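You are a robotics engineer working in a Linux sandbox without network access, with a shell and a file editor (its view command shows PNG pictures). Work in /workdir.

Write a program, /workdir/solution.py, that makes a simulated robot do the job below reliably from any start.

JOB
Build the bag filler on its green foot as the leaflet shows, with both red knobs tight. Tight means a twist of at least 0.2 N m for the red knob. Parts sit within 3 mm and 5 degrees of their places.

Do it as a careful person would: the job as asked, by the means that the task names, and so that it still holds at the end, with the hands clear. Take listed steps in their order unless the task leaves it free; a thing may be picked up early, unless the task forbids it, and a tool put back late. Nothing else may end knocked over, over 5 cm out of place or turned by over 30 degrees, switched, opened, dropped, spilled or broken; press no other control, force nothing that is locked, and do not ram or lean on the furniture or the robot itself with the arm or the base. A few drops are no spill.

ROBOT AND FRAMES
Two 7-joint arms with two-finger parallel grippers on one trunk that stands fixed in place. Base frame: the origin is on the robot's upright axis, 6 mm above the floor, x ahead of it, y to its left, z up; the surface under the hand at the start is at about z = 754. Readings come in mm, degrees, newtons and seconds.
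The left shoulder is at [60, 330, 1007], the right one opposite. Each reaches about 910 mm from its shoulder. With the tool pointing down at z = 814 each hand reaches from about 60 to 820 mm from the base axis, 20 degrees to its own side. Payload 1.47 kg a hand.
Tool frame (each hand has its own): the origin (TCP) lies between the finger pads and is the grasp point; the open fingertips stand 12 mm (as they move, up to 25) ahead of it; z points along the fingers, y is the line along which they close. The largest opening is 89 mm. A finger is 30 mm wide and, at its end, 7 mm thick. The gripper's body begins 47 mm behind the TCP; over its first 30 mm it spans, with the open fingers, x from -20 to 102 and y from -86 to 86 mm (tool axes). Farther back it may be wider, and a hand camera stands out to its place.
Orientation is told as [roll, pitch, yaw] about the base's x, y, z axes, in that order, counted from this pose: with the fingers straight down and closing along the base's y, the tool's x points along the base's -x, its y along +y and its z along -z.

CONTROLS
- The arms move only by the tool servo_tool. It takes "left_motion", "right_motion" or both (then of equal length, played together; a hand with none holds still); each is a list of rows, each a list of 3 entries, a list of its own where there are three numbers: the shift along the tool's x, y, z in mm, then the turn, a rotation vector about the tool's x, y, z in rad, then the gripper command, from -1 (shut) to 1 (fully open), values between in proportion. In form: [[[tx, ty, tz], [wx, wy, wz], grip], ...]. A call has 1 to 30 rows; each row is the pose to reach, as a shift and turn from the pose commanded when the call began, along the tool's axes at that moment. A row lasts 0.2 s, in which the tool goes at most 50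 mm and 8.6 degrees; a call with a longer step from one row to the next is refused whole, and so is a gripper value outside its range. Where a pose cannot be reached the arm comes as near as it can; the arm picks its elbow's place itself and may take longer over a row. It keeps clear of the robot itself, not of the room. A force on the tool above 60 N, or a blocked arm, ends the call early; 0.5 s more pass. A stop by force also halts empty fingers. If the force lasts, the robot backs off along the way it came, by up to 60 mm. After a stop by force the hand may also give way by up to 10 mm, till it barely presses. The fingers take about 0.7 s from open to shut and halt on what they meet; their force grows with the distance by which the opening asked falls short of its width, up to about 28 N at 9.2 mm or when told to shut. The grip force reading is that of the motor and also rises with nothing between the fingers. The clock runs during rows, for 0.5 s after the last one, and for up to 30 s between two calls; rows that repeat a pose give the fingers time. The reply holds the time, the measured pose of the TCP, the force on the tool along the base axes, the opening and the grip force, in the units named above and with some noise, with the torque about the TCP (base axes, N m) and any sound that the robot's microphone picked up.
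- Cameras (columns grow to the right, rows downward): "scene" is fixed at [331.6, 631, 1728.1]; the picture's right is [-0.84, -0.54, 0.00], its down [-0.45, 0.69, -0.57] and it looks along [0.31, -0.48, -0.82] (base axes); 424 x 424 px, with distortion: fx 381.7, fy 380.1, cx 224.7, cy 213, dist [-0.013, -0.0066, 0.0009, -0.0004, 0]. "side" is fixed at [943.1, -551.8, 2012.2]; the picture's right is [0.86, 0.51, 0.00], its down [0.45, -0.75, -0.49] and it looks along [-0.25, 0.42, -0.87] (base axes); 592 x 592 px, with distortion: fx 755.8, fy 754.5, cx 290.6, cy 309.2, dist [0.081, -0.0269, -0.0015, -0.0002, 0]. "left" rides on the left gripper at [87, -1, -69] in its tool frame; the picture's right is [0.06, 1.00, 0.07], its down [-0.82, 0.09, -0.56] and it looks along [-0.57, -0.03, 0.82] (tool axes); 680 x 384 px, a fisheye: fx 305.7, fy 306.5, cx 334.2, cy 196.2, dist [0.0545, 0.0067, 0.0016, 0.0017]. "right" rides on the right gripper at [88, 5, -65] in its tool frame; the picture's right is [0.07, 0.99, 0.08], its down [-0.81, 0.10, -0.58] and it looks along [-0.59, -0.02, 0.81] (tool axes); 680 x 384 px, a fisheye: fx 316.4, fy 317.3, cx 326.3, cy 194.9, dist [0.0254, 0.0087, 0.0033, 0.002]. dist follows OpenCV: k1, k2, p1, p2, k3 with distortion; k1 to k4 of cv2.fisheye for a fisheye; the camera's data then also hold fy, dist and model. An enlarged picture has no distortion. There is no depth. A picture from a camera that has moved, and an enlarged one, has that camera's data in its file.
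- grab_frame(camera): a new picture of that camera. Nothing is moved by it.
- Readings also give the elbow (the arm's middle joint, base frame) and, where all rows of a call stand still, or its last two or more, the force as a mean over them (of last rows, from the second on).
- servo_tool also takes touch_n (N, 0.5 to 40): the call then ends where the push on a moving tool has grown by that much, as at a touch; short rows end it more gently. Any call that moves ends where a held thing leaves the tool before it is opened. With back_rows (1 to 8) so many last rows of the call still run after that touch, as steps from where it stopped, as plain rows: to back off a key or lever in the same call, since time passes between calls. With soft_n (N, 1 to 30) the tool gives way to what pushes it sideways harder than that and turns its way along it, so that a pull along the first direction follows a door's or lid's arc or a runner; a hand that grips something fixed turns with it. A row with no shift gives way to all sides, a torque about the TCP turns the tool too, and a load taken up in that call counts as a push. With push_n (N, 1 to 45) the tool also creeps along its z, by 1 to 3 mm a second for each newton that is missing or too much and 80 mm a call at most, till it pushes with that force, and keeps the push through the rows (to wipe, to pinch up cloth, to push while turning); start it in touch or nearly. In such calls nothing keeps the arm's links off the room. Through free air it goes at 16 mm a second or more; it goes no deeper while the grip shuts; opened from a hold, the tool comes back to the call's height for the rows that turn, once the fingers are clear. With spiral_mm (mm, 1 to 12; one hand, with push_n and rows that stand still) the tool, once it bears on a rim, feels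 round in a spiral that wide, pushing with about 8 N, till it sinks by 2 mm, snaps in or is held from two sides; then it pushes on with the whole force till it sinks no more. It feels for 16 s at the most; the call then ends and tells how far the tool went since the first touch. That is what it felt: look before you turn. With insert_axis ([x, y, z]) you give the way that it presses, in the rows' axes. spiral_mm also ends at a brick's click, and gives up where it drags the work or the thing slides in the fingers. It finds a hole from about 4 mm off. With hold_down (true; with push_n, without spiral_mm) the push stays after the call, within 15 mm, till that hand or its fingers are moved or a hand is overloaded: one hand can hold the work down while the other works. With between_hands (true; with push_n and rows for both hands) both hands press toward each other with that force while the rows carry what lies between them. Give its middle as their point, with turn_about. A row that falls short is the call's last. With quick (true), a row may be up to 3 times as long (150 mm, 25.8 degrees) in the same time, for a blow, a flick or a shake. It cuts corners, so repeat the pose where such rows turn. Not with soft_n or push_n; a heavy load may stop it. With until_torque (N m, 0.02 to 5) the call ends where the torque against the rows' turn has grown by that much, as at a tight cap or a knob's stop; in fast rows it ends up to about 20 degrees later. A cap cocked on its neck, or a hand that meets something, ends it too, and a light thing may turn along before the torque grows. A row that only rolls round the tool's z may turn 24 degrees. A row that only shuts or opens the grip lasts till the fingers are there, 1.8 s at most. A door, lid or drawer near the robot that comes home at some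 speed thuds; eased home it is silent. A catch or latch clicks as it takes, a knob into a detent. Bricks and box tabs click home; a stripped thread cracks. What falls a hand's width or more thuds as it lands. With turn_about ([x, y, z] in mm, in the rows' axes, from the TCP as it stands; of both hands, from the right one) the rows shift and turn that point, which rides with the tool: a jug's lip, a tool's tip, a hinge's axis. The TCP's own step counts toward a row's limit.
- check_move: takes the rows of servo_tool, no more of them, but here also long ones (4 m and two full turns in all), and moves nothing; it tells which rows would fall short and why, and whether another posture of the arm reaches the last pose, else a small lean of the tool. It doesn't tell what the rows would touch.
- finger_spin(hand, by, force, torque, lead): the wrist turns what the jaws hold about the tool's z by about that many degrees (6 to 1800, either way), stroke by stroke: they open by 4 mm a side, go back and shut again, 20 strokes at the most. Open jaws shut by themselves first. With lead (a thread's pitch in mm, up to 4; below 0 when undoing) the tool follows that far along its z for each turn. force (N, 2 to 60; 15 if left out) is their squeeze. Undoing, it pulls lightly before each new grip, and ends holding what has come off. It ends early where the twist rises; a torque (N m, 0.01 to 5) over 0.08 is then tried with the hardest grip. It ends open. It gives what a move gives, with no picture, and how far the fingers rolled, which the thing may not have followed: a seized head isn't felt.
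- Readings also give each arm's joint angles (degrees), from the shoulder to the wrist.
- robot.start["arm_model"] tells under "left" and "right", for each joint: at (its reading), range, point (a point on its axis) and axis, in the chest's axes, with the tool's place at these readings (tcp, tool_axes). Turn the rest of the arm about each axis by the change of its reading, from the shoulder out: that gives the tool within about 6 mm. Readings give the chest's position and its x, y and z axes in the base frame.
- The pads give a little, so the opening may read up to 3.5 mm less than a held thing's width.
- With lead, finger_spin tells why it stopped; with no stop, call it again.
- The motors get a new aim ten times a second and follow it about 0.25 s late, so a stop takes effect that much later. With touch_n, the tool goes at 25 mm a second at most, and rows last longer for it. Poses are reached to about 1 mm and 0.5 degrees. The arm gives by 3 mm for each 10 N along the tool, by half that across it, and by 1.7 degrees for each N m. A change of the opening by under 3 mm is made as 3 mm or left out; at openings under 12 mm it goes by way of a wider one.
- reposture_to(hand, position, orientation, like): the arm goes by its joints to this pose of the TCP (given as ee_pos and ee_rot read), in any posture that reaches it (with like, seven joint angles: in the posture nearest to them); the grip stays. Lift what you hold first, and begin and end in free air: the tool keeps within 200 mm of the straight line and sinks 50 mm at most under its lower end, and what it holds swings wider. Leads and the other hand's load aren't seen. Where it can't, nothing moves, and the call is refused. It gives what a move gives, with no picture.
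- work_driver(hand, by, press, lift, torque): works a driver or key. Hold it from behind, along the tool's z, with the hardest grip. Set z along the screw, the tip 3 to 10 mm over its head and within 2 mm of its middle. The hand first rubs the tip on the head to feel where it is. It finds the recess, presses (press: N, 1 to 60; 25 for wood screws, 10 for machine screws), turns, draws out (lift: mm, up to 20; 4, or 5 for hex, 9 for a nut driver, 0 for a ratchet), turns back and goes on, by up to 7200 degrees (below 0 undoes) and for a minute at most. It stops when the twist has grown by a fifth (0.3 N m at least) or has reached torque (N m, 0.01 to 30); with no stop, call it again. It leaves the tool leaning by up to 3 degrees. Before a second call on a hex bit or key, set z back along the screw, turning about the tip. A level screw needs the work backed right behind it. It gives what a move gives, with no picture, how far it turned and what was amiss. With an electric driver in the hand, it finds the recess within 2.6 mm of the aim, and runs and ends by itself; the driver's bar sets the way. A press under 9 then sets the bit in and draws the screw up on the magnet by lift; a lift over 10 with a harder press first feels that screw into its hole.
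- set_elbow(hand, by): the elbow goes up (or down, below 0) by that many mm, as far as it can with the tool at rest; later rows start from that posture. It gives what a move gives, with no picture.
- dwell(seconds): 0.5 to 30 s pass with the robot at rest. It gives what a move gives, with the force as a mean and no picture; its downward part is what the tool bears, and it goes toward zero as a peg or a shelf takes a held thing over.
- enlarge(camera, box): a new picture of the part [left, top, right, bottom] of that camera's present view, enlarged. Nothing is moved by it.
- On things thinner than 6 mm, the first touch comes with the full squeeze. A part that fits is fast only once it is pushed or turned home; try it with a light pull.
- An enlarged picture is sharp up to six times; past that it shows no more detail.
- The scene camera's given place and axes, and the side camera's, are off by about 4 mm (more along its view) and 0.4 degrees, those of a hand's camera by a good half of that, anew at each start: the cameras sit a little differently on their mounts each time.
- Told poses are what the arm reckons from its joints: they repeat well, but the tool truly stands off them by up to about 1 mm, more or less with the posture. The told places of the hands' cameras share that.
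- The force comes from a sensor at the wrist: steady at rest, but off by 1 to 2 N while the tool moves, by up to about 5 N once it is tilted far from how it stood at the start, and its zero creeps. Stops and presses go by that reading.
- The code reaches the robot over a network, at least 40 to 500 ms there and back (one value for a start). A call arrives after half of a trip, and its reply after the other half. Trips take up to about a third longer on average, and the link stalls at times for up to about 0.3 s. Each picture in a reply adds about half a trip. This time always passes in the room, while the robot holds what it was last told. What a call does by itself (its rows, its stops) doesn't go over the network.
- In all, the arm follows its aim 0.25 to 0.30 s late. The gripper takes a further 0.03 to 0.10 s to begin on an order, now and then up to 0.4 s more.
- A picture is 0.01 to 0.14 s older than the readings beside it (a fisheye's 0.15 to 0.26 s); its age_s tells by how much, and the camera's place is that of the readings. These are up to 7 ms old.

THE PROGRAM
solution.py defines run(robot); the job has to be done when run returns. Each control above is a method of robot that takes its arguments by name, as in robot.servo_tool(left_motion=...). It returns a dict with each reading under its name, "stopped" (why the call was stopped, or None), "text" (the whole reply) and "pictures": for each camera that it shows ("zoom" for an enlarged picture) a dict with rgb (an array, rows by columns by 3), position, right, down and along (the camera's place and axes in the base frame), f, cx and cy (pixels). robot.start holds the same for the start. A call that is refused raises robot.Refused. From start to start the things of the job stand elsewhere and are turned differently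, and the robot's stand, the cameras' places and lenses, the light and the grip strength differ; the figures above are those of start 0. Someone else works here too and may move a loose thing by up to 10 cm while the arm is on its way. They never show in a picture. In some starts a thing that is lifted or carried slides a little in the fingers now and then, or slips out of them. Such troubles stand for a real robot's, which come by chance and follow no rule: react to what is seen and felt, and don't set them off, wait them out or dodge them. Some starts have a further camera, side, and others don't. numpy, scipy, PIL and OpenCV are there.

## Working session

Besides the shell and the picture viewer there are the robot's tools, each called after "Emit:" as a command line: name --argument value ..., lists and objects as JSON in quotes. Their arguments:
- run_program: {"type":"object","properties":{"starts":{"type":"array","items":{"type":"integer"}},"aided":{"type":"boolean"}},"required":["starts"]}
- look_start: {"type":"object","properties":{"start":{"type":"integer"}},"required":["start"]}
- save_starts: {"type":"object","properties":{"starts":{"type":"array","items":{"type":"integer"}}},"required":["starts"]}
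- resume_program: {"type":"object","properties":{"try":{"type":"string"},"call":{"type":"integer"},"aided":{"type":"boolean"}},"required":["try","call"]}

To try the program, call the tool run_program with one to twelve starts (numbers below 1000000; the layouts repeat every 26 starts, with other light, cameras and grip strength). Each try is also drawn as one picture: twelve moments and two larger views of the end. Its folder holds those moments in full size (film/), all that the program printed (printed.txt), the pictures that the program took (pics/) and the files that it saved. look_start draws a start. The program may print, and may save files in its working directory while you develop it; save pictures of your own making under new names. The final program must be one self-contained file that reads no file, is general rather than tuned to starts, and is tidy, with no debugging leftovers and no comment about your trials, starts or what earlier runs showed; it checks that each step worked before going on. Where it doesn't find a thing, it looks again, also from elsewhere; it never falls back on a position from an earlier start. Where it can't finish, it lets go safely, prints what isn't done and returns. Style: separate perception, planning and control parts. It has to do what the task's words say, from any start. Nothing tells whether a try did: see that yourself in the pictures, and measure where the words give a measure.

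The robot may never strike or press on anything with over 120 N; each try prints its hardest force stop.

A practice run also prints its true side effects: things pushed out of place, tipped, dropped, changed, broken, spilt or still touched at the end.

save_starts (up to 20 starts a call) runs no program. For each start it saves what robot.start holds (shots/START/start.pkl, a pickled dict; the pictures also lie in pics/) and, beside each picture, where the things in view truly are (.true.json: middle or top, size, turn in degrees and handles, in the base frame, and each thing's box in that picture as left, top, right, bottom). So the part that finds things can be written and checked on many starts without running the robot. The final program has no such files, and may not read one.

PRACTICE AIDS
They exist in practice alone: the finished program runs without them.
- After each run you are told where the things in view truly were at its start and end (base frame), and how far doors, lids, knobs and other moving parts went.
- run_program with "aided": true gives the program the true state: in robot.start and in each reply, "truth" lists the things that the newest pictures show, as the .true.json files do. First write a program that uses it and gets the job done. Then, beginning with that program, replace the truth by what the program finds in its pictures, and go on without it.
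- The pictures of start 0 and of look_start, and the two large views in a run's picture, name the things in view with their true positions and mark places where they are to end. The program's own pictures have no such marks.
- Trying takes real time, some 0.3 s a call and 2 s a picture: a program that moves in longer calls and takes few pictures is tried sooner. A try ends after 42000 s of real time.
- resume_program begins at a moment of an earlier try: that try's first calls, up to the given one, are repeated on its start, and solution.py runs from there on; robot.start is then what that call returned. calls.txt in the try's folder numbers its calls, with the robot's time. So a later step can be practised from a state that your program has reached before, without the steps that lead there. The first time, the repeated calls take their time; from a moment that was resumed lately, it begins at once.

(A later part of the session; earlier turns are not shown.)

View /workdir/dev/z.jpg

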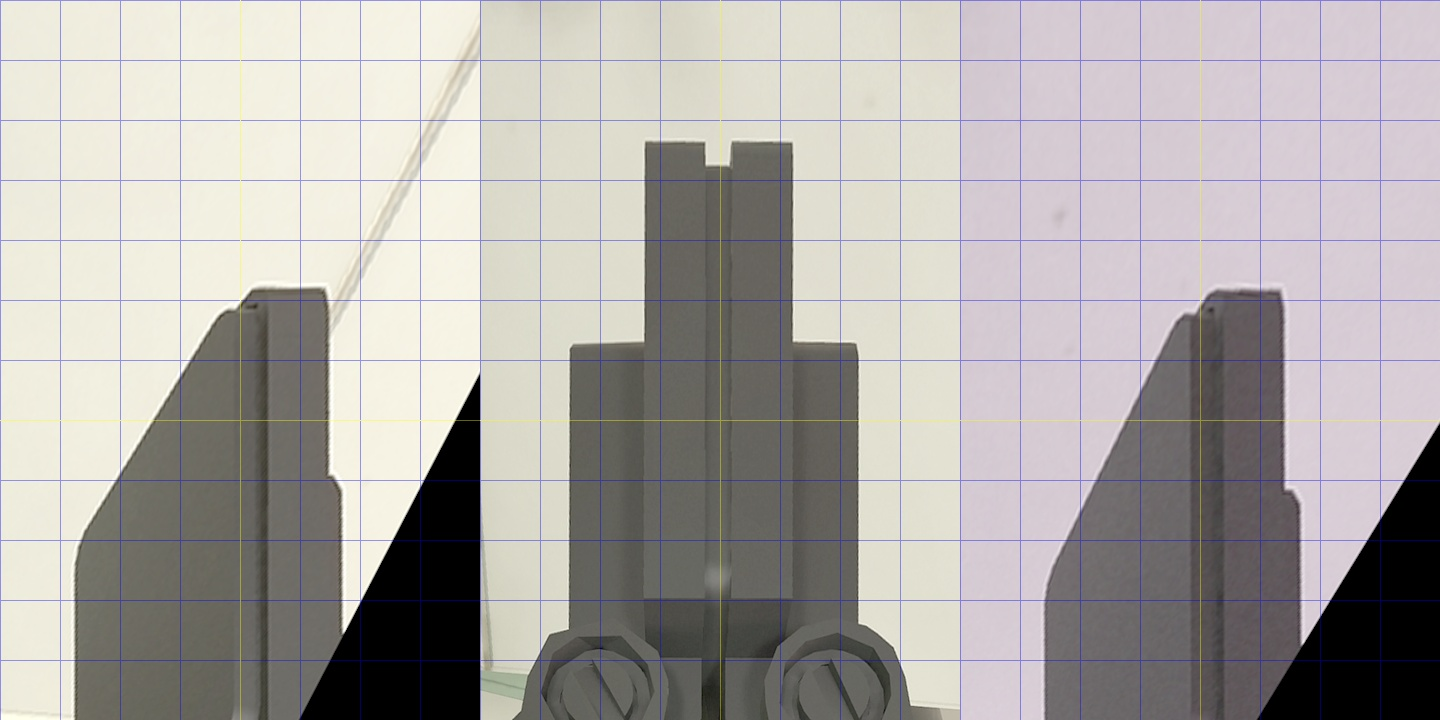

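```bash
cd /workdir && ls -la . src dev runs && cat src/a_geometry.py src/b_shapes.py
```

```text
.:
total 40
drwxr-xr-x  8 agent agent 4096 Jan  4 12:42 .
drwxr-xr-x 22 root  root  4096 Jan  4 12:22 ..
drwxr-xr-x  2 agent agent 4096 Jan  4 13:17 dev
drwxr-xr-x  2 agent agent 4096 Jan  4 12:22 pics
drwxr-xr-x 23 agent agent 4096 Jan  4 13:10 runs
drwxr-xr-x 28 agent agent 4096 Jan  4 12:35 shots
-rw-r--r--  1 agent agent 7212 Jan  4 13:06 solution.py
drwxr-xr-x  2 agent agent 4096 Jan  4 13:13 src
drwxr-xr-x  3 agent agent 4096 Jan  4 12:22 start0

dev:
total 2344
drwxr-xr-x 2 agent agent   4096 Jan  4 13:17 .
drwxr-xr-x 8 agent agent   4096 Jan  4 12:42 ..
-rwxr-xr-x 1 agent agent    120 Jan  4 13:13 build.sh
-rw-r--r-- 1 agent agent   2435 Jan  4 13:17 bundle.py
-rw-r--r-- 1 agent agent    910 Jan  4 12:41 common.py
-rw-r--r-- 1 agent agent   1435 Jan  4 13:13 data.py
-rw-r--r-- 1 agent agent   1794 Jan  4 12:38 e1.py
-rw-r--r-- 1 agent agent   3608 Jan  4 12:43 e2.py
-rw-r--r-- 1 agent agent   2001 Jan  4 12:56 e3.py
-rw-r--r-- 1 agent agent   3214 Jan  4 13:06 e4.py
-rw-r--r-- 1 agent agent    720 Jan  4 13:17 fing0.py
-rw-r--r-- 1 agent agent   3998 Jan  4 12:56 lib0.py
-rw-r--r-- 1 agent agent   1396 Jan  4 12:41 meas0.py
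-rw-r--r-- 1 agent agent   7257 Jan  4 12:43 meas1.py
-rw-r--r-- 1 agent agent   1743 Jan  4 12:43 par13.pkl
-rw-r--r-- 1 agent agent 795899 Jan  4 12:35 scene_a.jpg
-rw-r--r-- 1 agent agent 934073 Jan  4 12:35 scene_b.jpg
-rw-r--r-- 1 agent agent  27646 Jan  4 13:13 sol.py
-rw-r--r-- 1 agent agent    986 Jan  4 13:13 t1.py
-rw-r--r-- 1 agent agent 199842 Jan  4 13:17 z.jpg
-rw-r--r-- 1 agent agent 361109 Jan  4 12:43 z2.jpg

runs:
total 92
drwxr-xr-x 23 agent agent 4096 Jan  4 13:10 .
drwxr-xr-x  8 agent agent 4096 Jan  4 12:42 ..
drwxr-xr-x  4 agent agent 4096 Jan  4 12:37 003_start11
drwxr-xr-x  4 agent agent 4096 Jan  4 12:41 004_start13
drwxr-xr-x  4 agent agent 4096 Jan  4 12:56 005_start13
drwxr-xr-x  4 agent agent 4096 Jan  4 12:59 006_start13
drwxr-xr-x  4 agent agent 4096 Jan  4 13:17 007_start26
drwxr-xr-x  4 agent agent 4096 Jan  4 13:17 007_start32
drwxr-xr-x  4 agent agent 4096 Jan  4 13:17 007_start34
drwxr-xr-x  4 agent agent 4096 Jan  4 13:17 007_start42
drwxr-xr-x  4 agent agent 4096 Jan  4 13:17 007_start51
drwxr-xr-x  4 agent agent 4096 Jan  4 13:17 008_start53
drwxr-xr-x  4 agent agent 4096 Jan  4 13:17 008_start55
drwxr-xr-x  4 agent agent 4096 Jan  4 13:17 008_start56
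drwxr-xr-x  4 agent agent 4096 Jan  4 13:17 008_start57
drwxr-xr-x  4 agent agent 4096 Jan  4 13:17 008_start59
drwxr-xr-x  4 agent agent 4096 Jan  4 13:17 008_start61
drwxr-xr-x  4 agent agent 4096 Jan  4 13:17 008_start62
drwxr-xr-x  4 agent agent 4096 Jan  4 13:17 008_start63
drwxr-xr-x  4 agent agent 4096 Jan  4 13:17 008_start67
drwxr-xr-x  4 agent agent 4096 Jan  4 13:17 008_start69
drwxr-xr-x  4 agent agent 4096 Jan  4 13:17 008_start74
drwxr-xr-x  4 agent agent 4096 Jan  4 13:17 008_start76

src:
total 40
drwxr-xr-x 2 agent agent  4096 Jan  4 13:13 .
drwxr-xr-x 8 agent agent  4096 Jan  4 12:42 ..
-rw-r--r-- 1 agent agent  7138 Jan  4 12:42 a_geometry.py
-rw-r--r-- 1 agent agent  7345 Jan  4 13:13 b_shapes.py
-rw-r--r-- 1 agent agent 13163 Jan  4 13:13 c_vision.py
"""Builds the bag filler on its green foot: two legs, bag cup, bridge plate, two knobs, hopper.

Perception fits edge models of the parts to the camera pictures, planning chooses grasps and
ways that the arms reach without touching anything, and control carries them out and checks
each step. Lengths are in mm, angles in degrees; a pose is a 4 x 4 matrix in the base frame.
"""
import itertools

import cv2
import numpy as np
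from numpy.linalg import inv, norm
from scipy.spatial.transform import Rotation

# =============================================================================================
# Geometry
# =============================================================================================

UP = np.array([0.0, 0.0, 1.0])


def unit(v):
    return v / np.maximum(norm(v, axis=-1, keepdims=True), 1e-9)


def pose(position=(0, 0, 0), rotation=np.eye(3)):
    result = np.eye(4)
    result[:3, :3] = rotation
    result[:3, 3] = position
    return result


def shift(x, y, z):
    return pose((x, y, z))


def rotation_of(vector):
    return cv2.Rodrigues(np.asarray(vector, float))[0]


def vector_of(matrix):
    return Rotation.from_matrix(matrix[:3, :3]).as_rotvec()


def turn(axis, degrees):
    """The turn about a vector, or about the axis named 'x', 'y' or 'z'."""
    axis = np.eye(3)["xyz".index(axis)] if isinstance(axis, str) else unit(axis)
    return pose(rotation=rotation_of(axis * np.radians(degrees)))


def turned_about(point, rotation):
    """The motion that applies a turn about a point."""
    return pose(point) @ rotation @ pose(-np.asarray(point))


def carry(transform, points):
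    return np.asarray(points, float) @ transform[:3, :3].T + transform[:3, 3]


def angle_between(a, b):
    return float(np.degrees(np.arctan2(norm(np.cross(a, b)), np.dot(a, b))))


def heading(vector):
    return float(np.degrees(np.arctan2(vector[1], vector[0])))


def wrapped(degrees, period=360.0):
    return (degrees + period / 2) % period - period / 2


def aligning(a, b):
    """The shortest turn that takes direction a to direction b."""
    axis = np.cross(a, b)
    if norm(axis) < 1e-9:
        axis = np.cross(a, (0.3, 0.9, 0.1))
    return turn(axis, angle_between(a, b))


def gap(a, b):
    """Distance and angle between two poses."""
    cosine = (np.sum(a[:3, :3] * b[:3, :3]) - 1) / 2
    return float(norm(a[:3, 3] - b[:3, 3])), float(np.degrees(np.arccos(np.clip(cosine, -1, 1))))


def between(a, b, share):
    rotation = a[:3, :3] @ rotation_of(vector_of(a[:3, :3].T @ b[:3, :3]) * share)
    return pose(a[:3, 3] + (b[:3, 3] - a[:3, 3]) * share, rotation)


def spaced(low, high, step):
    return np.linspace(low, high, int(np.ceil(abs(high - low) / step)) + 1)


class Box:
    """A solid box along the axes."""

    def __init__(self, low, high):
        self.low, self.high = np.minimum(low, high) * 1.0, np.maximum(low, high) * 1.0

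    def distance(self, points):
        outside = np.maximum(self.low - points, points - self.high)
        return norm(np.maximum(outside, 0), axis=-1) + np.minimum(outside.max(-1), 0)

    def blocks(self, points, eye):
        """Which lines from the points to the eye pass through the box."""
        ray = eye - points + 1e-9
        a, b = (self.low + 0.2 - points) / ray, (self.high - 0.2 - points) / ray
        enter, leave = np.minimum(a, b).max(-1), np.maximum(a, b).min(-1)
        return np.maximum(enter, 0) < np.minimum(leave, 1)

    def skin(self, step):
        """Points spread over the surface."""
        axes = [spaced(a, b, step) for a, b in zip(self.low, self.high)]
        grid = np.stack(np.meshgrid(*axes), -1).reshape(-1, 3)
        return grid[self.distance(grid) > -1e-6]


class Cone:
    """A solid of revolution about z, with radius r0 at height z0 and r1 at z1."""

    def __init__(self, r0, z0, r1, z1):
        self.r0, self.z0, self.z1 = r0, z0, z1
        self.slope = (r1 - r0) / (z1 - z0)

    def radius(self, z):
        return self.r0 + self.slope * (z - self.z0)

    def distance(self, points):
        z = points[..., 2]
        side = norm(points[..., :2], axis=-1) - self.radius(np.clip(z, self.z0, self.z1))
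        side = side / np.hypot(1, self.slope)
        end = np.maximum(self.z0 - z, z - self.z1)
        return np.where((side > 0) & (end > 0), np.hypot(side, end), np.maximum(side, end))

    def blocks(self, points, eye):
        """Which lines from the points to the eye pass through the cone."""
        ray = eye - points + 1e-9
        a, b = [(z - points[:, 2]) / ray[:, 2] for z in (self.z0 + 0.1, self.z1 - 0.1)]
        enter, leave = np.maximum(np.minimum(a, b), 0), np.minimum(np.maximum(a, b), 1)
        radius, growth = self.radius(points[:, 2]) - 0.2, self.slope * ray[:, 2]
        square = (ray[:, :2] ** 2).sum(1) - growth ** 2
        linear = (ray[:, :2] * points[:, :2]).sum(1) - growth * radius
        constant = (points[:, :2] ** 2).sum(1) - radius ** 2
        at = np.stack([enter, leave, np.clip(-linear / (square + 1e-9), enter, leave)])
        return (enter < leave) & ((square * at ** 2 + 2 * linear * at + constant).min(0) < 0)

    def skin(self, step):
        """Points spread over the mantle."""
        return np.vstack([circle(self.radius(z), z, step=step)[:, :3]
                          for z in spaced(self.z0, self.z1, step)])

    def flanks(self, eye, step):
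        """The two lines along which the mantle turns away from the eye, as edge samples."""
        cosine = self.radius(eye[2]) / max(norm(eye[:2]), 1e-6)
        if abs(cosine) > 0.97:
            return np.zeros((0, 6))
        lines = []
        for angle in np.arctan2(eye[1], eye[0]) + np.arccos(cosine) * np.array([-1, 1]):
            ends = [(self.radius(z) * np.cos(angle), self.radius(z) * np.sin(angle), z)
                    for z in (self.z0, self.z1)]
            lines.append(line(*ends, step))
        return np.vstack(lines)


def line(a, b, step):
    """Edge samples (rows of point and direction) along a straight edge."""
    a, b = np.array(a, float), np.array(b, float)
    count = max(1, int(norm(b - a) / step))
    shares = (np.arange(count) + 1) / (count + 1)
    return np.hstack([a + shares[:, None] * (b - a), np.tile(unit(b - a), (count, 1))])


def circle(radius, z, x=0.0, step=4.0):
    """Edge samples round a level circle."""
    angles = np.linspace(0, 2 * np.pi, max(10, int(2 * np.pi * radius / step)), endpoint=False)
    cos, sin, zero = np.cos(angles), np.sin(angles), 0 * angles
    return np.stack([x + radius * cos, radius * sin, z + zero, -sin, cos, zero], 1)


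def corners(half_x, half_y, z, x=0.0):
    return [(x + i * half_x, j * half_y, z) for i, j in ((1, 1), (-1, 1), (-1, -1), (1, -1))]


def rectangle(half_x, half_y, z, x=0.0, step=4.0):
    """Edge samples round a level rectangle."""
    ends = corners(half_x, half_y, z, x)
    return np.vstack([line(ends[i - 1], ends[i], step) for i in range(4)])


def uprights(half_x, half_y, z0, z1, x=0.0, step=4.0):
    """Edge samples along the four upright edges of a box."""
    return np.vstack([line(end, (*end[:2], z1), step) for end in corners(half_x, half_y, z0, x)])


# =============================================================================================
# Shapes of the parts, of their holders and of the gripper
# =============================================================================================

SLAB_TOP, RING_TOP, SOCKET_TOP = 12.0, 19.0, 37.0
SOCKET_X = 80.0
LEG_BODY, LEG_LENGTH = 124.0, 141.5
PLATE_THICKNESS = 10.0
SPOUT_LENGTH = 35.0
THREAD_PITCH = 1.25
FINGER_WIDTH, FULL_OPENING = 30.0, 89.0

# Least and most hue (degrees), least and most saturation, in a picture with a white table.
GREEN, RED, ORANGE = (75, 195, 0.12, 1), (-40, 18, 0.35, 1), (3, 48, 0.6, 1)
WOOD, PALE = (5, 55, 0.2, 0.85), (-60, 300, 0, 0.3)


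class Shape:
    """A rigid thing: its solids, its sharp edges, its colour and the ways in which it rests.

    patches are points that show its colour from all sides; period is the turn about z after
    which it is the same (0 if round); rests are (tilt, height of its centre over the table),
    the usual one first.
    """

    def __init__(self, name, solids, edges, colour=PALE, patches=(), centre=0.0, period=360, rests=()):
        self.name, self.solids, self.edges = name, solids, np.vstack(edges)
        self.colour, self.patches = colour, np.array(patches, float).reshape(-1, 3)
        self.centre, self.period, self.rests = UP * centre, period, rests
        self.radius = max(norm(self.edges[:, :3] - self.centre, axis=1))
        step = np.clip(self.radius / 9, 6, 25)
        self.skin = np.vstack([solid.skin(step) for solid in solids])

    def distance(self, points):
        return np.min([solid.distance(points) for solid in self.solids], 0)

    def blocks(self, points, eye):
        return np.any([solid.blocks(points, eye) for solid in self.solids], 0)

    def outline(self, eye):
        """The edge samples that show from the eye, both in the shape's own frame."""
        flanks = [solid.flanks(eye, 3.0) for solid in self.solids if isinstance(solid, Cone)]
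        edges = np.vstack([self.edges] + flanks)
        across = norm(np.cross(edges[:, 3:], unit(eye - edges[:, :3])), axis=1)
        thinned = (np.arange(len(edges)) * 0.618) % 1 < 1.5 * across - 0.1
        return edges[thinned & ~self.blocks(edges[:, :3], eye)]

    def resting(self, x, y, table, rest, yaw):
        tilt, height = rest
        return shift(x, y, table + height) @ turn("z", yaw) @ turn("y", tilt) @ pose(-self.centre)


def patches(xs, ys, zs):
    return list(itertools.product(xs, ys, zs))


def foot_shape():
    solids = [Box((-104.6, -54.6, 0), (104.6, 54.6, 11.2))]
    edges = [rectangle(104.6, 54.6, z, step=8) for z in (1.2, 11.2)]
    edges += [circle(radius, RING_TOP) for radius in (28.3, 32.0)]
    for x in (-SOCKET_X, SOCKET_X):
        solids.append(Box((x - 15.9, -15.9, 0), (x + 15.9, 15.9, 35.5)))
        edges += [rectangle(half, half, z, x, 3) for half, z in
                  ((15.85, SOCKET_TOP), (10.65, SOCKET_TOP), (9.25, 35.5))]
        edges.append(uprights(15.85, 15.85, SLAB_TOP, SOCKET_TOP, x))
    return Shape("foot", solids, edges, GREEN, patches((-90, -45, 0, 45, 90), (-42, 42), (10,)),
                 centre=12, period=180, rests=[(0, 12)])


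def leg_shape():
    solids = [Box((-9, -9, 0), (9, 9, LEG_BODY)), Cone(3.85, LEG_BODY, 3.85, LEG_LENGTH - 1.5)]
    edges = [rectangle(8.85, 8.85, z, step=2.5) for z in (0.1, LEG_BODY)]
    edges += [uprights(8.85, 8.85, 0, LEG_BODY, step=5), circle(3.0, LEG_LENGTH)]
    return Shape("leg", solids, edges, PALE, patches((0,), (0,), (70, 85, 100, 110, 120)),
                 centre=70, period=90, rests=[(0, 75), (90, 11), (78, 24), (102, 22)])


def cup_shape():
    edges = [circle(25.9, 0.2), circle(25.9, 99), circle(23.9, 99)]
    return Shape("cup", [Cone(25.95, 0, 25.95, 99)], edges, PALE, patches((-12, 12), (-12, 12), (50, 85)),
                 centre=49.5, period=0, rests=[(0, 56), (90, 27), (180, 52)])


def plate_shape():
    edges = [rectangle(95, 25.95, z, step=6) for z in (0, PLATE_THICKNESS)]
    edges += [circle(18, PLATE_THICKNESS, step=3)]
    edges += [circle(4.65, PLATE_THICKNESS, x, 1.6) for x in (-SOCKET_X, SOCKET_X)]
    return Shape("plate", [Box((-95, -26, 0), (95, 26, PLATE_THICKNESS))], edges, GREEN,
                 patches((-84, -60, -35, 35, 60, 84), (-15, 15), (9,)),
                 centre=5, period=180, rests=[(0, 21), (0, 6), (15, 30), (-15, 30)])


def knob_shape():
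    angles = np.linspace(0, 2 * np.pi, 60, endpoint=False)

    def lobes(at, z):
        radius = 14.7 + 0.7 * np.cos(10 * at)
        return np.stack([radius * np.cos(at), radius * np.sin(at), z + 0 * at], 1)

    edges = [np.hstack([lobes(angles, z), unit(lobes(angles + 0.15, z) - lobes(angles - 0.15, z))])
             for z in (8.5, 18.5)]
    solids = [Cone(10, 0, 10, 8.5), Cone(14.7, 8.5, 14.7, 18.5)]
    return Shape("knob", solids, edges + [circle(10, 0)], RED, patches((-7, 0, 7), (-7, 0, 7), (15,)),
                 centre=12, period=36, rests=[(0, 30), (0, 12), (70, 14), (180, 9)])


def hopper_shape():
    solids = [Cone(16.5, 0, 16.5, SPOUT_LENGTH), Cone(24, SPOUT_LENGTH, 24, 38),
              Cone(19, 38, 44.9, 77), Cone(44.9, 77, 44.9, 97)]
    edges = [circle(44.9, 97), circle(42.85, 97), circle(16.5, 0), circle(24, SPOUT_LENGTH), circle(24, 38)]
    return Shape("hopper", solids, edges, ORANGE, patches((-23, 0, 23), (-23, 0, 23), (84,)),
                 centre=60, period=0, rests=[(0, 68), (70, 36), (180, 39), (35, 60)])


def block_shape():
    edges = [rectangle(64.7, 49.7, z, step=6) for z in (0.5, 19.7)]
    return Shape("leg block", [Box((-64.7, -49.7, 0), (64.7, 49.7, 19.7))], edges, WOOD,
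                 patches((-55, -18, 18, 55), (-40, 0, 40), (18,)), centre=10, period=180, rests=[(0, 10)])


def board_shape():
    edges = [rectangle(99.7, 99.7, z, step=8) for z in (0.5, 7.7)]
    return Shape("hopper board", [Box((-99.7, -99.7, 0), (99.7, 99.7, 7.7))], edges, WOOD,
                 patches((-85, -30, 30, 85), (-85, -30, 30, 85), (7,)), centre=4, period=90, rests=[(0, 4)])


def stand_shape():
    edges = [circle(26, 38), circle(18, 38), circle(26, 0)]
    return Shape("hopper stand", [Cone(26, 0, 26, 38)], edges, WOOD, circle(22, 37, step=15)[:, :3],
                 centre=19, period=0, rests=[(0, 27)])


FOOT, LEG, CUP, PLATE = foot_shape(), leg_shape(), cup_shape(), plate_shape()
KNOB, HOPPER = knob_shape(), hopper_shape()
BLOCK, BOARD, STAND = block_shape(), board_shape(), stand_shape()


def fingertip(opening):
    """How far the fingertips stand ahead of the TCP; the fingers swing on links."""
    return float(np.sqrt(55.0 ** 2 - (opening / 2 - 9) ** 2) - 29.7)


def gripper_boxes(opening):
    """The room that the gripper takes, in the tool frame: fingers first, then links and body."""
    tip, inner = fingertip(opening), opening / 2
    boxes = []
    for width, thickness, front, back in ((15, 7.5, 0, 44), (16.5, 14, 20, 52)):
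        boxes += [Box((-width, side * inner, tip - back), (width, side * (inner + thickness), tip - front))
                  for side in (-1, 1)]
    boxes += [Box((-17, side * inner, -60), (17, side * (inner + 30), tip - 46)) for side in (-1, 1)]
    span = max(inner + 42, 68)
    return boxes + [Box((-20, -span, -100), (20, span, -47)), Box((-30, -55, -110), (30, 55, -70)),
                    Box((-52, -55, -180), (40, 55, -92))]
```

```bash
cd /workdir && cat src/c_vision.py dev/build.sh dev/data.py dev/common.py
```

```text
# =============================================================================================
# Perception: pictures, edge fits and searches
# =============================================================================================

EDGE_DIRECTIONS = 12


def camera_pose(picture):
    axes = np.stack([picture["right"], picture["down"], picture["along"]], 1)
    return pose(picture["position"], Rotation.from_matrix(axes).as_matrix())


def white_of(rgb):
    """The colour that the white table has in a wide picture of it."""
    pixels = rgb[::4, ::4].reshape(-1, 3).astype(float)
    least = pixels.min(1)
    white = np.median(pixels[(least >= np.percentile(least, 45)) & (least <= np.percentile(least, 75))], 0)
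    return white / white.mean()


class View:
    """A picture with its camera. screens are (solids, pose) that are known to block the view."""

    def __init__(self, picture, camera, white, screens=()):
        self.picture, self.camera, self.screens = picture, camera, list(screens)
        self.eye = camera[:3, 3]
        self.size = np.array(picture["rgb"].shape[1::-1])
        self.focal = np.array([picture["f"], picture.get("fy", picture["f"])])
        self.middle = np.array([picture["cx"], picture["cy"]])
        self.fisheye = picture.get("model") == "fisheye"
        rgb = cv2.GaussianBlur(picture["rgb"].astype(np.float32), (0, 0), 0.6 if self.fisheye else 1.0)
        self.hsv = cv2.cvtColor((rgb / white).astype(np.float32), cv2.COLOR_RGB2HSV)
        self.slopes = [cv2.Sobel(rgb, -1, *order) / 8 for order in ((1, 0), (0, 1))]
        steepness = np.hypot(*[norm(slope, axis=-1) for slope in self.slopes])
        self.faintest = max(0.7, 1.6 * float(np.median(steepness[rgb.max(-1) > 60])))
        self._distances = None

    def project(self, points):
        local = (np.asarray(points) - self.eye) @ self.camera[:3, :3]
        if not self.fisheye:
            return local[..., :2] / np.maximum(local[..., 2:], 1.0) * self.focal + self.middle
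        angle = np.arctan2(norm(local[..., :2], axis=-1, keepdims=True), local[..., 2:])
        bent = angle * np.polyval([*self.picture["dist"][::-1], 1], np.minimum(angle, 1.4) ** 2)
        return unit(local[..., :2]) * bent * self.focal + self.middle

    def jacobian(self, points):
        """Pixels per mm: for each point, 3 directions in the room by 2 in the picture."""
        return (self.project(points[:, None] + 0.1 * np.eye(3)) - self.project(points)[:, None]) / 0.1

    def inside(self, pixels, border=3):
        return ((pixels >= border) & (pixels < self.size - 1 - border)).all(-1)

    def shows(self, points, screens=()):
        visible = self.inside(self.project(points))
        for solids, where in [*self.screens, *screens]:
            back = inv(where)
            local, eye = carry(back, points), carry(back, self.eye)
            for solid in solids:
                visible &= ~solid.blocks(local, eye)
        return visible

    def mask(self, colour):
        hue, saturation = (self.hsv[..., 0] + 60) % 360 - 60, self.hsv[..., 1]
        return ((hue >= colour[0]) & (hue <= colour[1]) & (saturation >= colour[2])
                & (saturation <= colour[3]) & (self.hsv[..., 2] > 25))

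    def lookup(self, image, pixels):
        at = np.clip(np.rint(pixels).astype(int), 0, self.size - 1)
        return image[at[..., 1], at[..., 0]]

    def probe(self, pixels, normals, reach):
        """Offsets and strengths (0 to 1) of the edges that cross each normal within reach."""
        steps = np.arange(-reach - 1, reach + 2)
        tangents = normals[:, ::-1] * (-1, 1)
        spots = pixels[:, None] + steps[:, None] * normals[:, None]
        slopes = np.zeros((2, *spots.shape[:2], 3))
        for aside in (-1, 0, 1):
            at = (spots + aside * (1.0 if self.fisheye else 2.0) * tangents[:, None]).astype(np.float32)
            slopes += [cv2.remap(slope, at, None, cv2.INTER_LINEAR) / 3 for slope in self.slopes]
        across, along = [norm(np.einsum("dnsc,nd->nsc", slopes, way), axis=-1) for way in (normals, tangents)]
        before, here, after = across[:, :-2], across[:, 1:-1], across[:, 2:]
        peak = (here > before) & (here >= after) & (here > self.faintest) & (along[:, 1:-1] < 0.55 * here)
        offsets = steps[1:-1] + peak * (after - before) / np.maximum(2 * (2 * here - before - after), 1e-6)
        return offsets, peak * here / (here + 8)

    def edge_distances(self):
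        """For each direction of an edge's normal, each pixel's distance to the next such edge."""
        if self._distances is None:
            dx, dy = self.slopes
            edges = cv2.Canny(*[(16 * slope).astype(np.int16) for slope in self.slopes],
                              14 * self.faintest, 28 * self.faintest, L2gradient=True) > 0
            angle = np.degrees(np.arctan2(2 * (dx * dy).sum(-1), (dx * dx - dy * dy).sum(-1))) / 2
            kinds = [edges & (abs(wrapped(angle - 180 * k / EDGE_DIRECTIONS, 180)) < 19)
                     for k in range(EDGE_DIRECTIONS)]
            self._distances = np.stack([cv2.distanceTransform(np.uint8(~kind), cv2.DIST_L2, 3) for kind in kinds])
        return self._distances


class Trace:
    """The edges of some bodies (shape, pose) as they should appear in a view."""

    def __init__(self, view, bodies, screens=(), clipped=True):
        outlines = [(shape.outline(carry(inv(where), view.eye)), where) for shape, where in bodies]
        points = np.vstack([carry(where, edges[:, :3]) for edges, where in outlines])
        tangents = np.vstack([edges[:, 3:] @ where[:3, :3].T for edges, where in outlines])
        self.whole = len(points)
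        if clipped:
            mutual = [(shape.solids, where) for shape, where in bodies] if len(bodies) > 1 else []
            visible = view.shows(points, [*screens, *mutual])
            points, tangents = points[visible], tangents[visible]
        self.view, self.points, self.pixels = view, points, view.project(points)
        self.jacobian = view.jacobian(points)
        self.normals = unit(np.einsum("ni,nij->nj", tangents, self.jacobian))[:, ::-1] * (-1, 1)
        self.gradient = np.einsum("nij,nj->ni", self.jacobian, self.normals)
        self.scale = norm(self.gradient, axis=1)

    def matches(self, slack=0.35):
        """For each sample, how closely (0 to 1) an edge of the picture runs along it."""
        if not len(self.points):
            return np.zeros(0)
        width = np.maximum(slack * self.scale, 0.9)[:, None]
        offsets, strengths = self.view.probe(self.pixels, self.normals, int(2.5 * width.max()) + 1)
        return ((strengths > 0) * np.exp(-0.5 * (offsets / width) ** 4)).max(1)


def align(bodies, views, pivot, freedom, spread, screens=()):
    """The rigid motion that lays the bodies' edges on those in the views.

    freedom tells how far they are expected to be off, along (mm) and about (degrees) the axes
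    of the pose pivot. Edges are first sought about spread mm away, then ever closer.
    """
    stiffness = np.diag(1 / np.r_[freedom[:3], np.radians(freedom[3:])] ** 2)
    state, motion = np.zeros(6), np.eye(4)
    for width in [*np.geomspace(spread, 0.25, 2 + int(3 * np.log(spread / 0.25))), 0.2]:
        probes = []
        for view in views:
            trace = Trace(view, [(shape, motion @ where) for shape, where in bodies], screens)
            if len(trace.points) > 5:
                sigma = np.clip(width * trace.scale, 0.8, 30)[:, None]
                lever = np.cross(trace.points - (motion @ pivot)[:3, 3], trace.gradient)
                rows = np.hstack([trace.gradient @ pivot[:3, :3], lever @ pivot[:3, :3]])
                probes.append((rows, sigma, *view.probe(trace.pixels, trace.normals, int(2.5 * sigma.max()) + 1)))
        step = np.zeros(6)
        for _ in range(4):
            matrix, vector = stiffness.copy(), -stiffness @ state
            for rows, sigma, offsets, strengths in probes:
                weights = strengths * np.exp(-0.5 * ((offsets - (rows @ step)[:, None]) / sigma) ** 2)
                total = weights.sum(1) + 1e-9
                trust = total / (total + 0.1) / (4 * sigma[:, 0] ** 2)
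                matrix += rows.T @ (rows * trust[:, None])
                vector += rows.T @ (trust * (weights * offsets).sum(1) / total)
            step = np.linalg.solve(matrix, vector)
        state = np.r_[state[:3] + step[:3], vector_of(rotation_of(step[3:]) @ rotation_of(state[3:]))]
        motion = pivot @ pose(state[:3], rotation_of(state[3:])) @ inv(pivot)
    return motion


def fit(shape, where, views, spread=3.0, freedom=(6, 6, 6, 5, 5, 10), screens=()):
    """The pose near a given one at which a shape agrees best with the views."""
    return align([(shape, where)], views, pose(carry(where, shape.centre)), freedom, spread, screens) @ where


def support(shape, where, views, screens=()):
    """How well the views bear out a pose (0 to 1), and how many outlines' worth they show of it."""
    score = shown = 0.0
    for view in views:
        trace = Trace(view, [(shape, where)], screens)
        if len(trace.points) > 5:
            spots = carry(where, shape.patches)
            spots = spots[view.shows(spots, screens)]
            coloured = (view.lookup(view.mask(shape.colour), view.project(spots)).sum() + 1) / (len(spots) + 1)
            score += trace.matches().sum() / trace.whole * min(1.0, 0.2 + 1.6 * coloured)
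            shown += len(trace.points) / trace.whole
    return score / max(shown, 1e-6), shown


def guesses(shape, rest, view, table, area, count):
    """The likeliest poses of a shape at rest within an area (x0, y0, x1, y1), from one view."""
    step = float(np.clip(shape.radius / 20, 2.5, 6))
    period = shape.period if rest[0] in (0, 180) else 360
    yaws = spaced(0, period, min(15, np.degrees(2 * step / shape.radius)))[:-1] if period else [0]
    if shape is LEG and rest[0] == 0:
        yaws = yaws[::2]
    tile = 24 * step
    ticks = np.arange(-tile / 2, tile / 2, step)
    grid = np.stack(np.meshgrid(ticks, ticks), -1).reshape(-1, 2)
    mask, distances = view.mask(shape.colour), view.edge_distances()
    found = []
    for x, y in itertools.product(*[np.arange(area[i], area[i + 2], tile) + tile / 2 for i in (0, 1)]):
        shifts = grid[view.inside(view.project(np.c_[grid + (x, y), np.full(len(grid), table + rest[1])]))]
        for yaw in yaws if len(shifts) else []:
            where = shape.resting(x, y, table, rest, yaw)
            spots = carry(where, shape.patches)
            pixels = view.project(spots)[:, None] + shifts @ view.jacobian(spots)[:, :2]
            likely = shifts[view.lookup(mask, pixels).mean(0) >= 0.4]
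            if not len(likely):
                continue
            trace = Trace(view, [(shape, where)], clipped=False)
            some = np.linspace(0, len(trace.points) - 1, 64).astype(int)
            pixels = trace.pixels[some, None] + likely @ trace.jacobian[some, :2]
            at = np.clip(np.rint(pixels).astype(int), 0, view.size - 1)
            angles = np.arctan2(trace.normals[some, 1], trace.normals[some, 0])
            kinds = np.rint(angles / np.pi * EDGE_DIRECTIONS).astype(int)[:, None]
            reach = 1.3 + 1.1 * step * trace.scale[some, None]
            along, across = [np.maximum(1 - distances[k % EDGE_DIRECTIONS, at[..., 1], at[..., 0]] / reach, 0).mean(0)
                             for k in (kinds, kinds + EDGE_DIRECTIONS // 2)]
            scores = along - 0.4 * across
            found.append((scores.max(), shift(*likely[scores.argmax()], 0) @ where))
    chosen = []
    for score, where in sorted(found, key=lambda entry: -entry[0]):
        if score < 0.15 or len(chosen) == count:
            break
        if not any(alike(shape, where, other, 4 * step, 25) for other in chosen):
            chosen.append(where)
    return chosen


def misfit(shape, a, b):
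    """Distance and angle between two poses of a shape, leaving out turns that don't show."""
    relative = inv(a) @ b
    tilt = angle_between(UP, relative[:3, 2])
    spin = heading((aligning(relative[:3, 2], UP) @ relative)[:3, 0])
    spin = wrapped(spin, shape.period) if shape.period else 0.0
    return float(norm(carry(relative, shape.centre) - shape.centre)), float(np.hypot(tilt, spin))


def alike(shape, a, b, distance, angle):
    off, turned = misfit(shape, a, b)
    return off <= distance and turned <= angle


def search(shape, rests, views, table, area, screens=(), count=4):
    """Poses of a shape that the views bear out, as (support, pose), the best first."""
    found = []
    for view, rest in itertools.product(views, rests):
        for where in guesses(shape, rest, view, table, area, count):
            where = fit(shape, where, [view], 3.0, screens=screens)
            if support(shape, where, [view], screens)[0] < 0.4:
                continue
            if len(views) > 1:
                where = fit(shape, where, views, 4.0, screens=screens)
            score, shown = support(shape, where, views, screens)
            found.append((score * min(1.0, 0.5 + shown), where))
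    return sorted(found, key=lambda entry: -entry[0])


#!/bin/bash
# assemble src/ into dev/sol.py (importable for offline tests)
cd /workdir; cat src/[a-z]_*.py > dev/sol.py
import os; os.environ['OMP_NUM_THREADS']=os.environ['OPENBLAS_NUM_THREADS']='1'
from common import *
from sol import *
import time,sys
cv2.setNumThreads(1)
np.set_printoptions(suppress=True,precision=2,linewidth=170)
RUNS=sorted(glob.glob('/workdir/runs/007_*')+glob.glob('/workdir/runs/008_*'))
NAMES={'green filler foot':(FOOT,18.5),'square leg':(LEG,70.75),'white bag cup':(CUP,49.5),'green bridge plate':(PLATE,5),'orange hopper':(HOPPER,48.5),'red knob':(KNOB,10.5),'leg block':(BLOCK,10),'hopper board':(BOARD,23)}
def loadrun(r):
    P=pickle.load(open(r+'/pics.pkl','rb'));tr={}
    for p in P:
        for t in p['truth'] or []:
            if not any(k[0]==t['name'] and norm(np.array(k[1])-t['centre'])<8 for k in tr): tr[t['name'],tuple(t['centre'])]=t
    W={p['cam']:white_of(p['rgb']) for p in P if p.get('tag')=='survey'}
    return P,list(tr.values()),W
def mkview(p,W,mount=None,screen=True):
    C=camera_pose(p)
    if mount is not None: C=C@mount[p['cam']]
    return View(p,C,W[p['cam']],[(gripper_boxes(p.get('w',0)),p['tool'])] if screen and 'tool' in p else [])
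def overlay(view,bodies,screens=(),im=None):
    im=view.picture['rgb'].copy() if im is None else im
    for b in bodies:
        t=Trace(view,[b],screens)
        for u,m in zip(t.pixels,t.matches()): cv2.circle(im,tuple(int(x) for x in np.round(u*8)),4 if view.fisheye else 11,(0,255,255) if m>.5 else (255,0,255),-1,cv2.LINE_AA,3)
    return im
import pickle, json, glob, numpy as np, cv2
def load(s): return pickle.load(open(f'/workdir/shots/{s}/start.pkl','rb'))
def truth(s):
    out={}
    for f in glob.glob(f'/workdir/shots/{s}/pics/*.true.json'):
        for t in json.load(open(f))['things']:
            out[(t['name'],tuple(t.get('centre',t.get('top'))))]=t
    return [out[k] for k in sorted(out)]
def sheet(ims,path,cols=4,size=420,labels=None):
    out=[]
    for i,im in enumerate(ims):
        k=size/max(im.shape[:2]);im=cv2.resize(im,None,fx=k,fy=k,interpolation=cv2.INTER_AREA if k<1 else cv2.INTER_CUBIC)
        c=np.zeros((size,size,3),np.uint8);c[:im.shape[0],:im.shape[1]]=im[:size,:size]
        cv2.putText(c,str(labels[i] if labels else i),(4,18),0,.6,(255,255,0),2);out.append(c)
    while len(out)%cols: out.append(out[0]*0)
    cv2.imwrite(path,np.vstack([np.hstack(out[i:i+cols]) for i in range(0,len(out),cols)])[:,:,::-1])
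```

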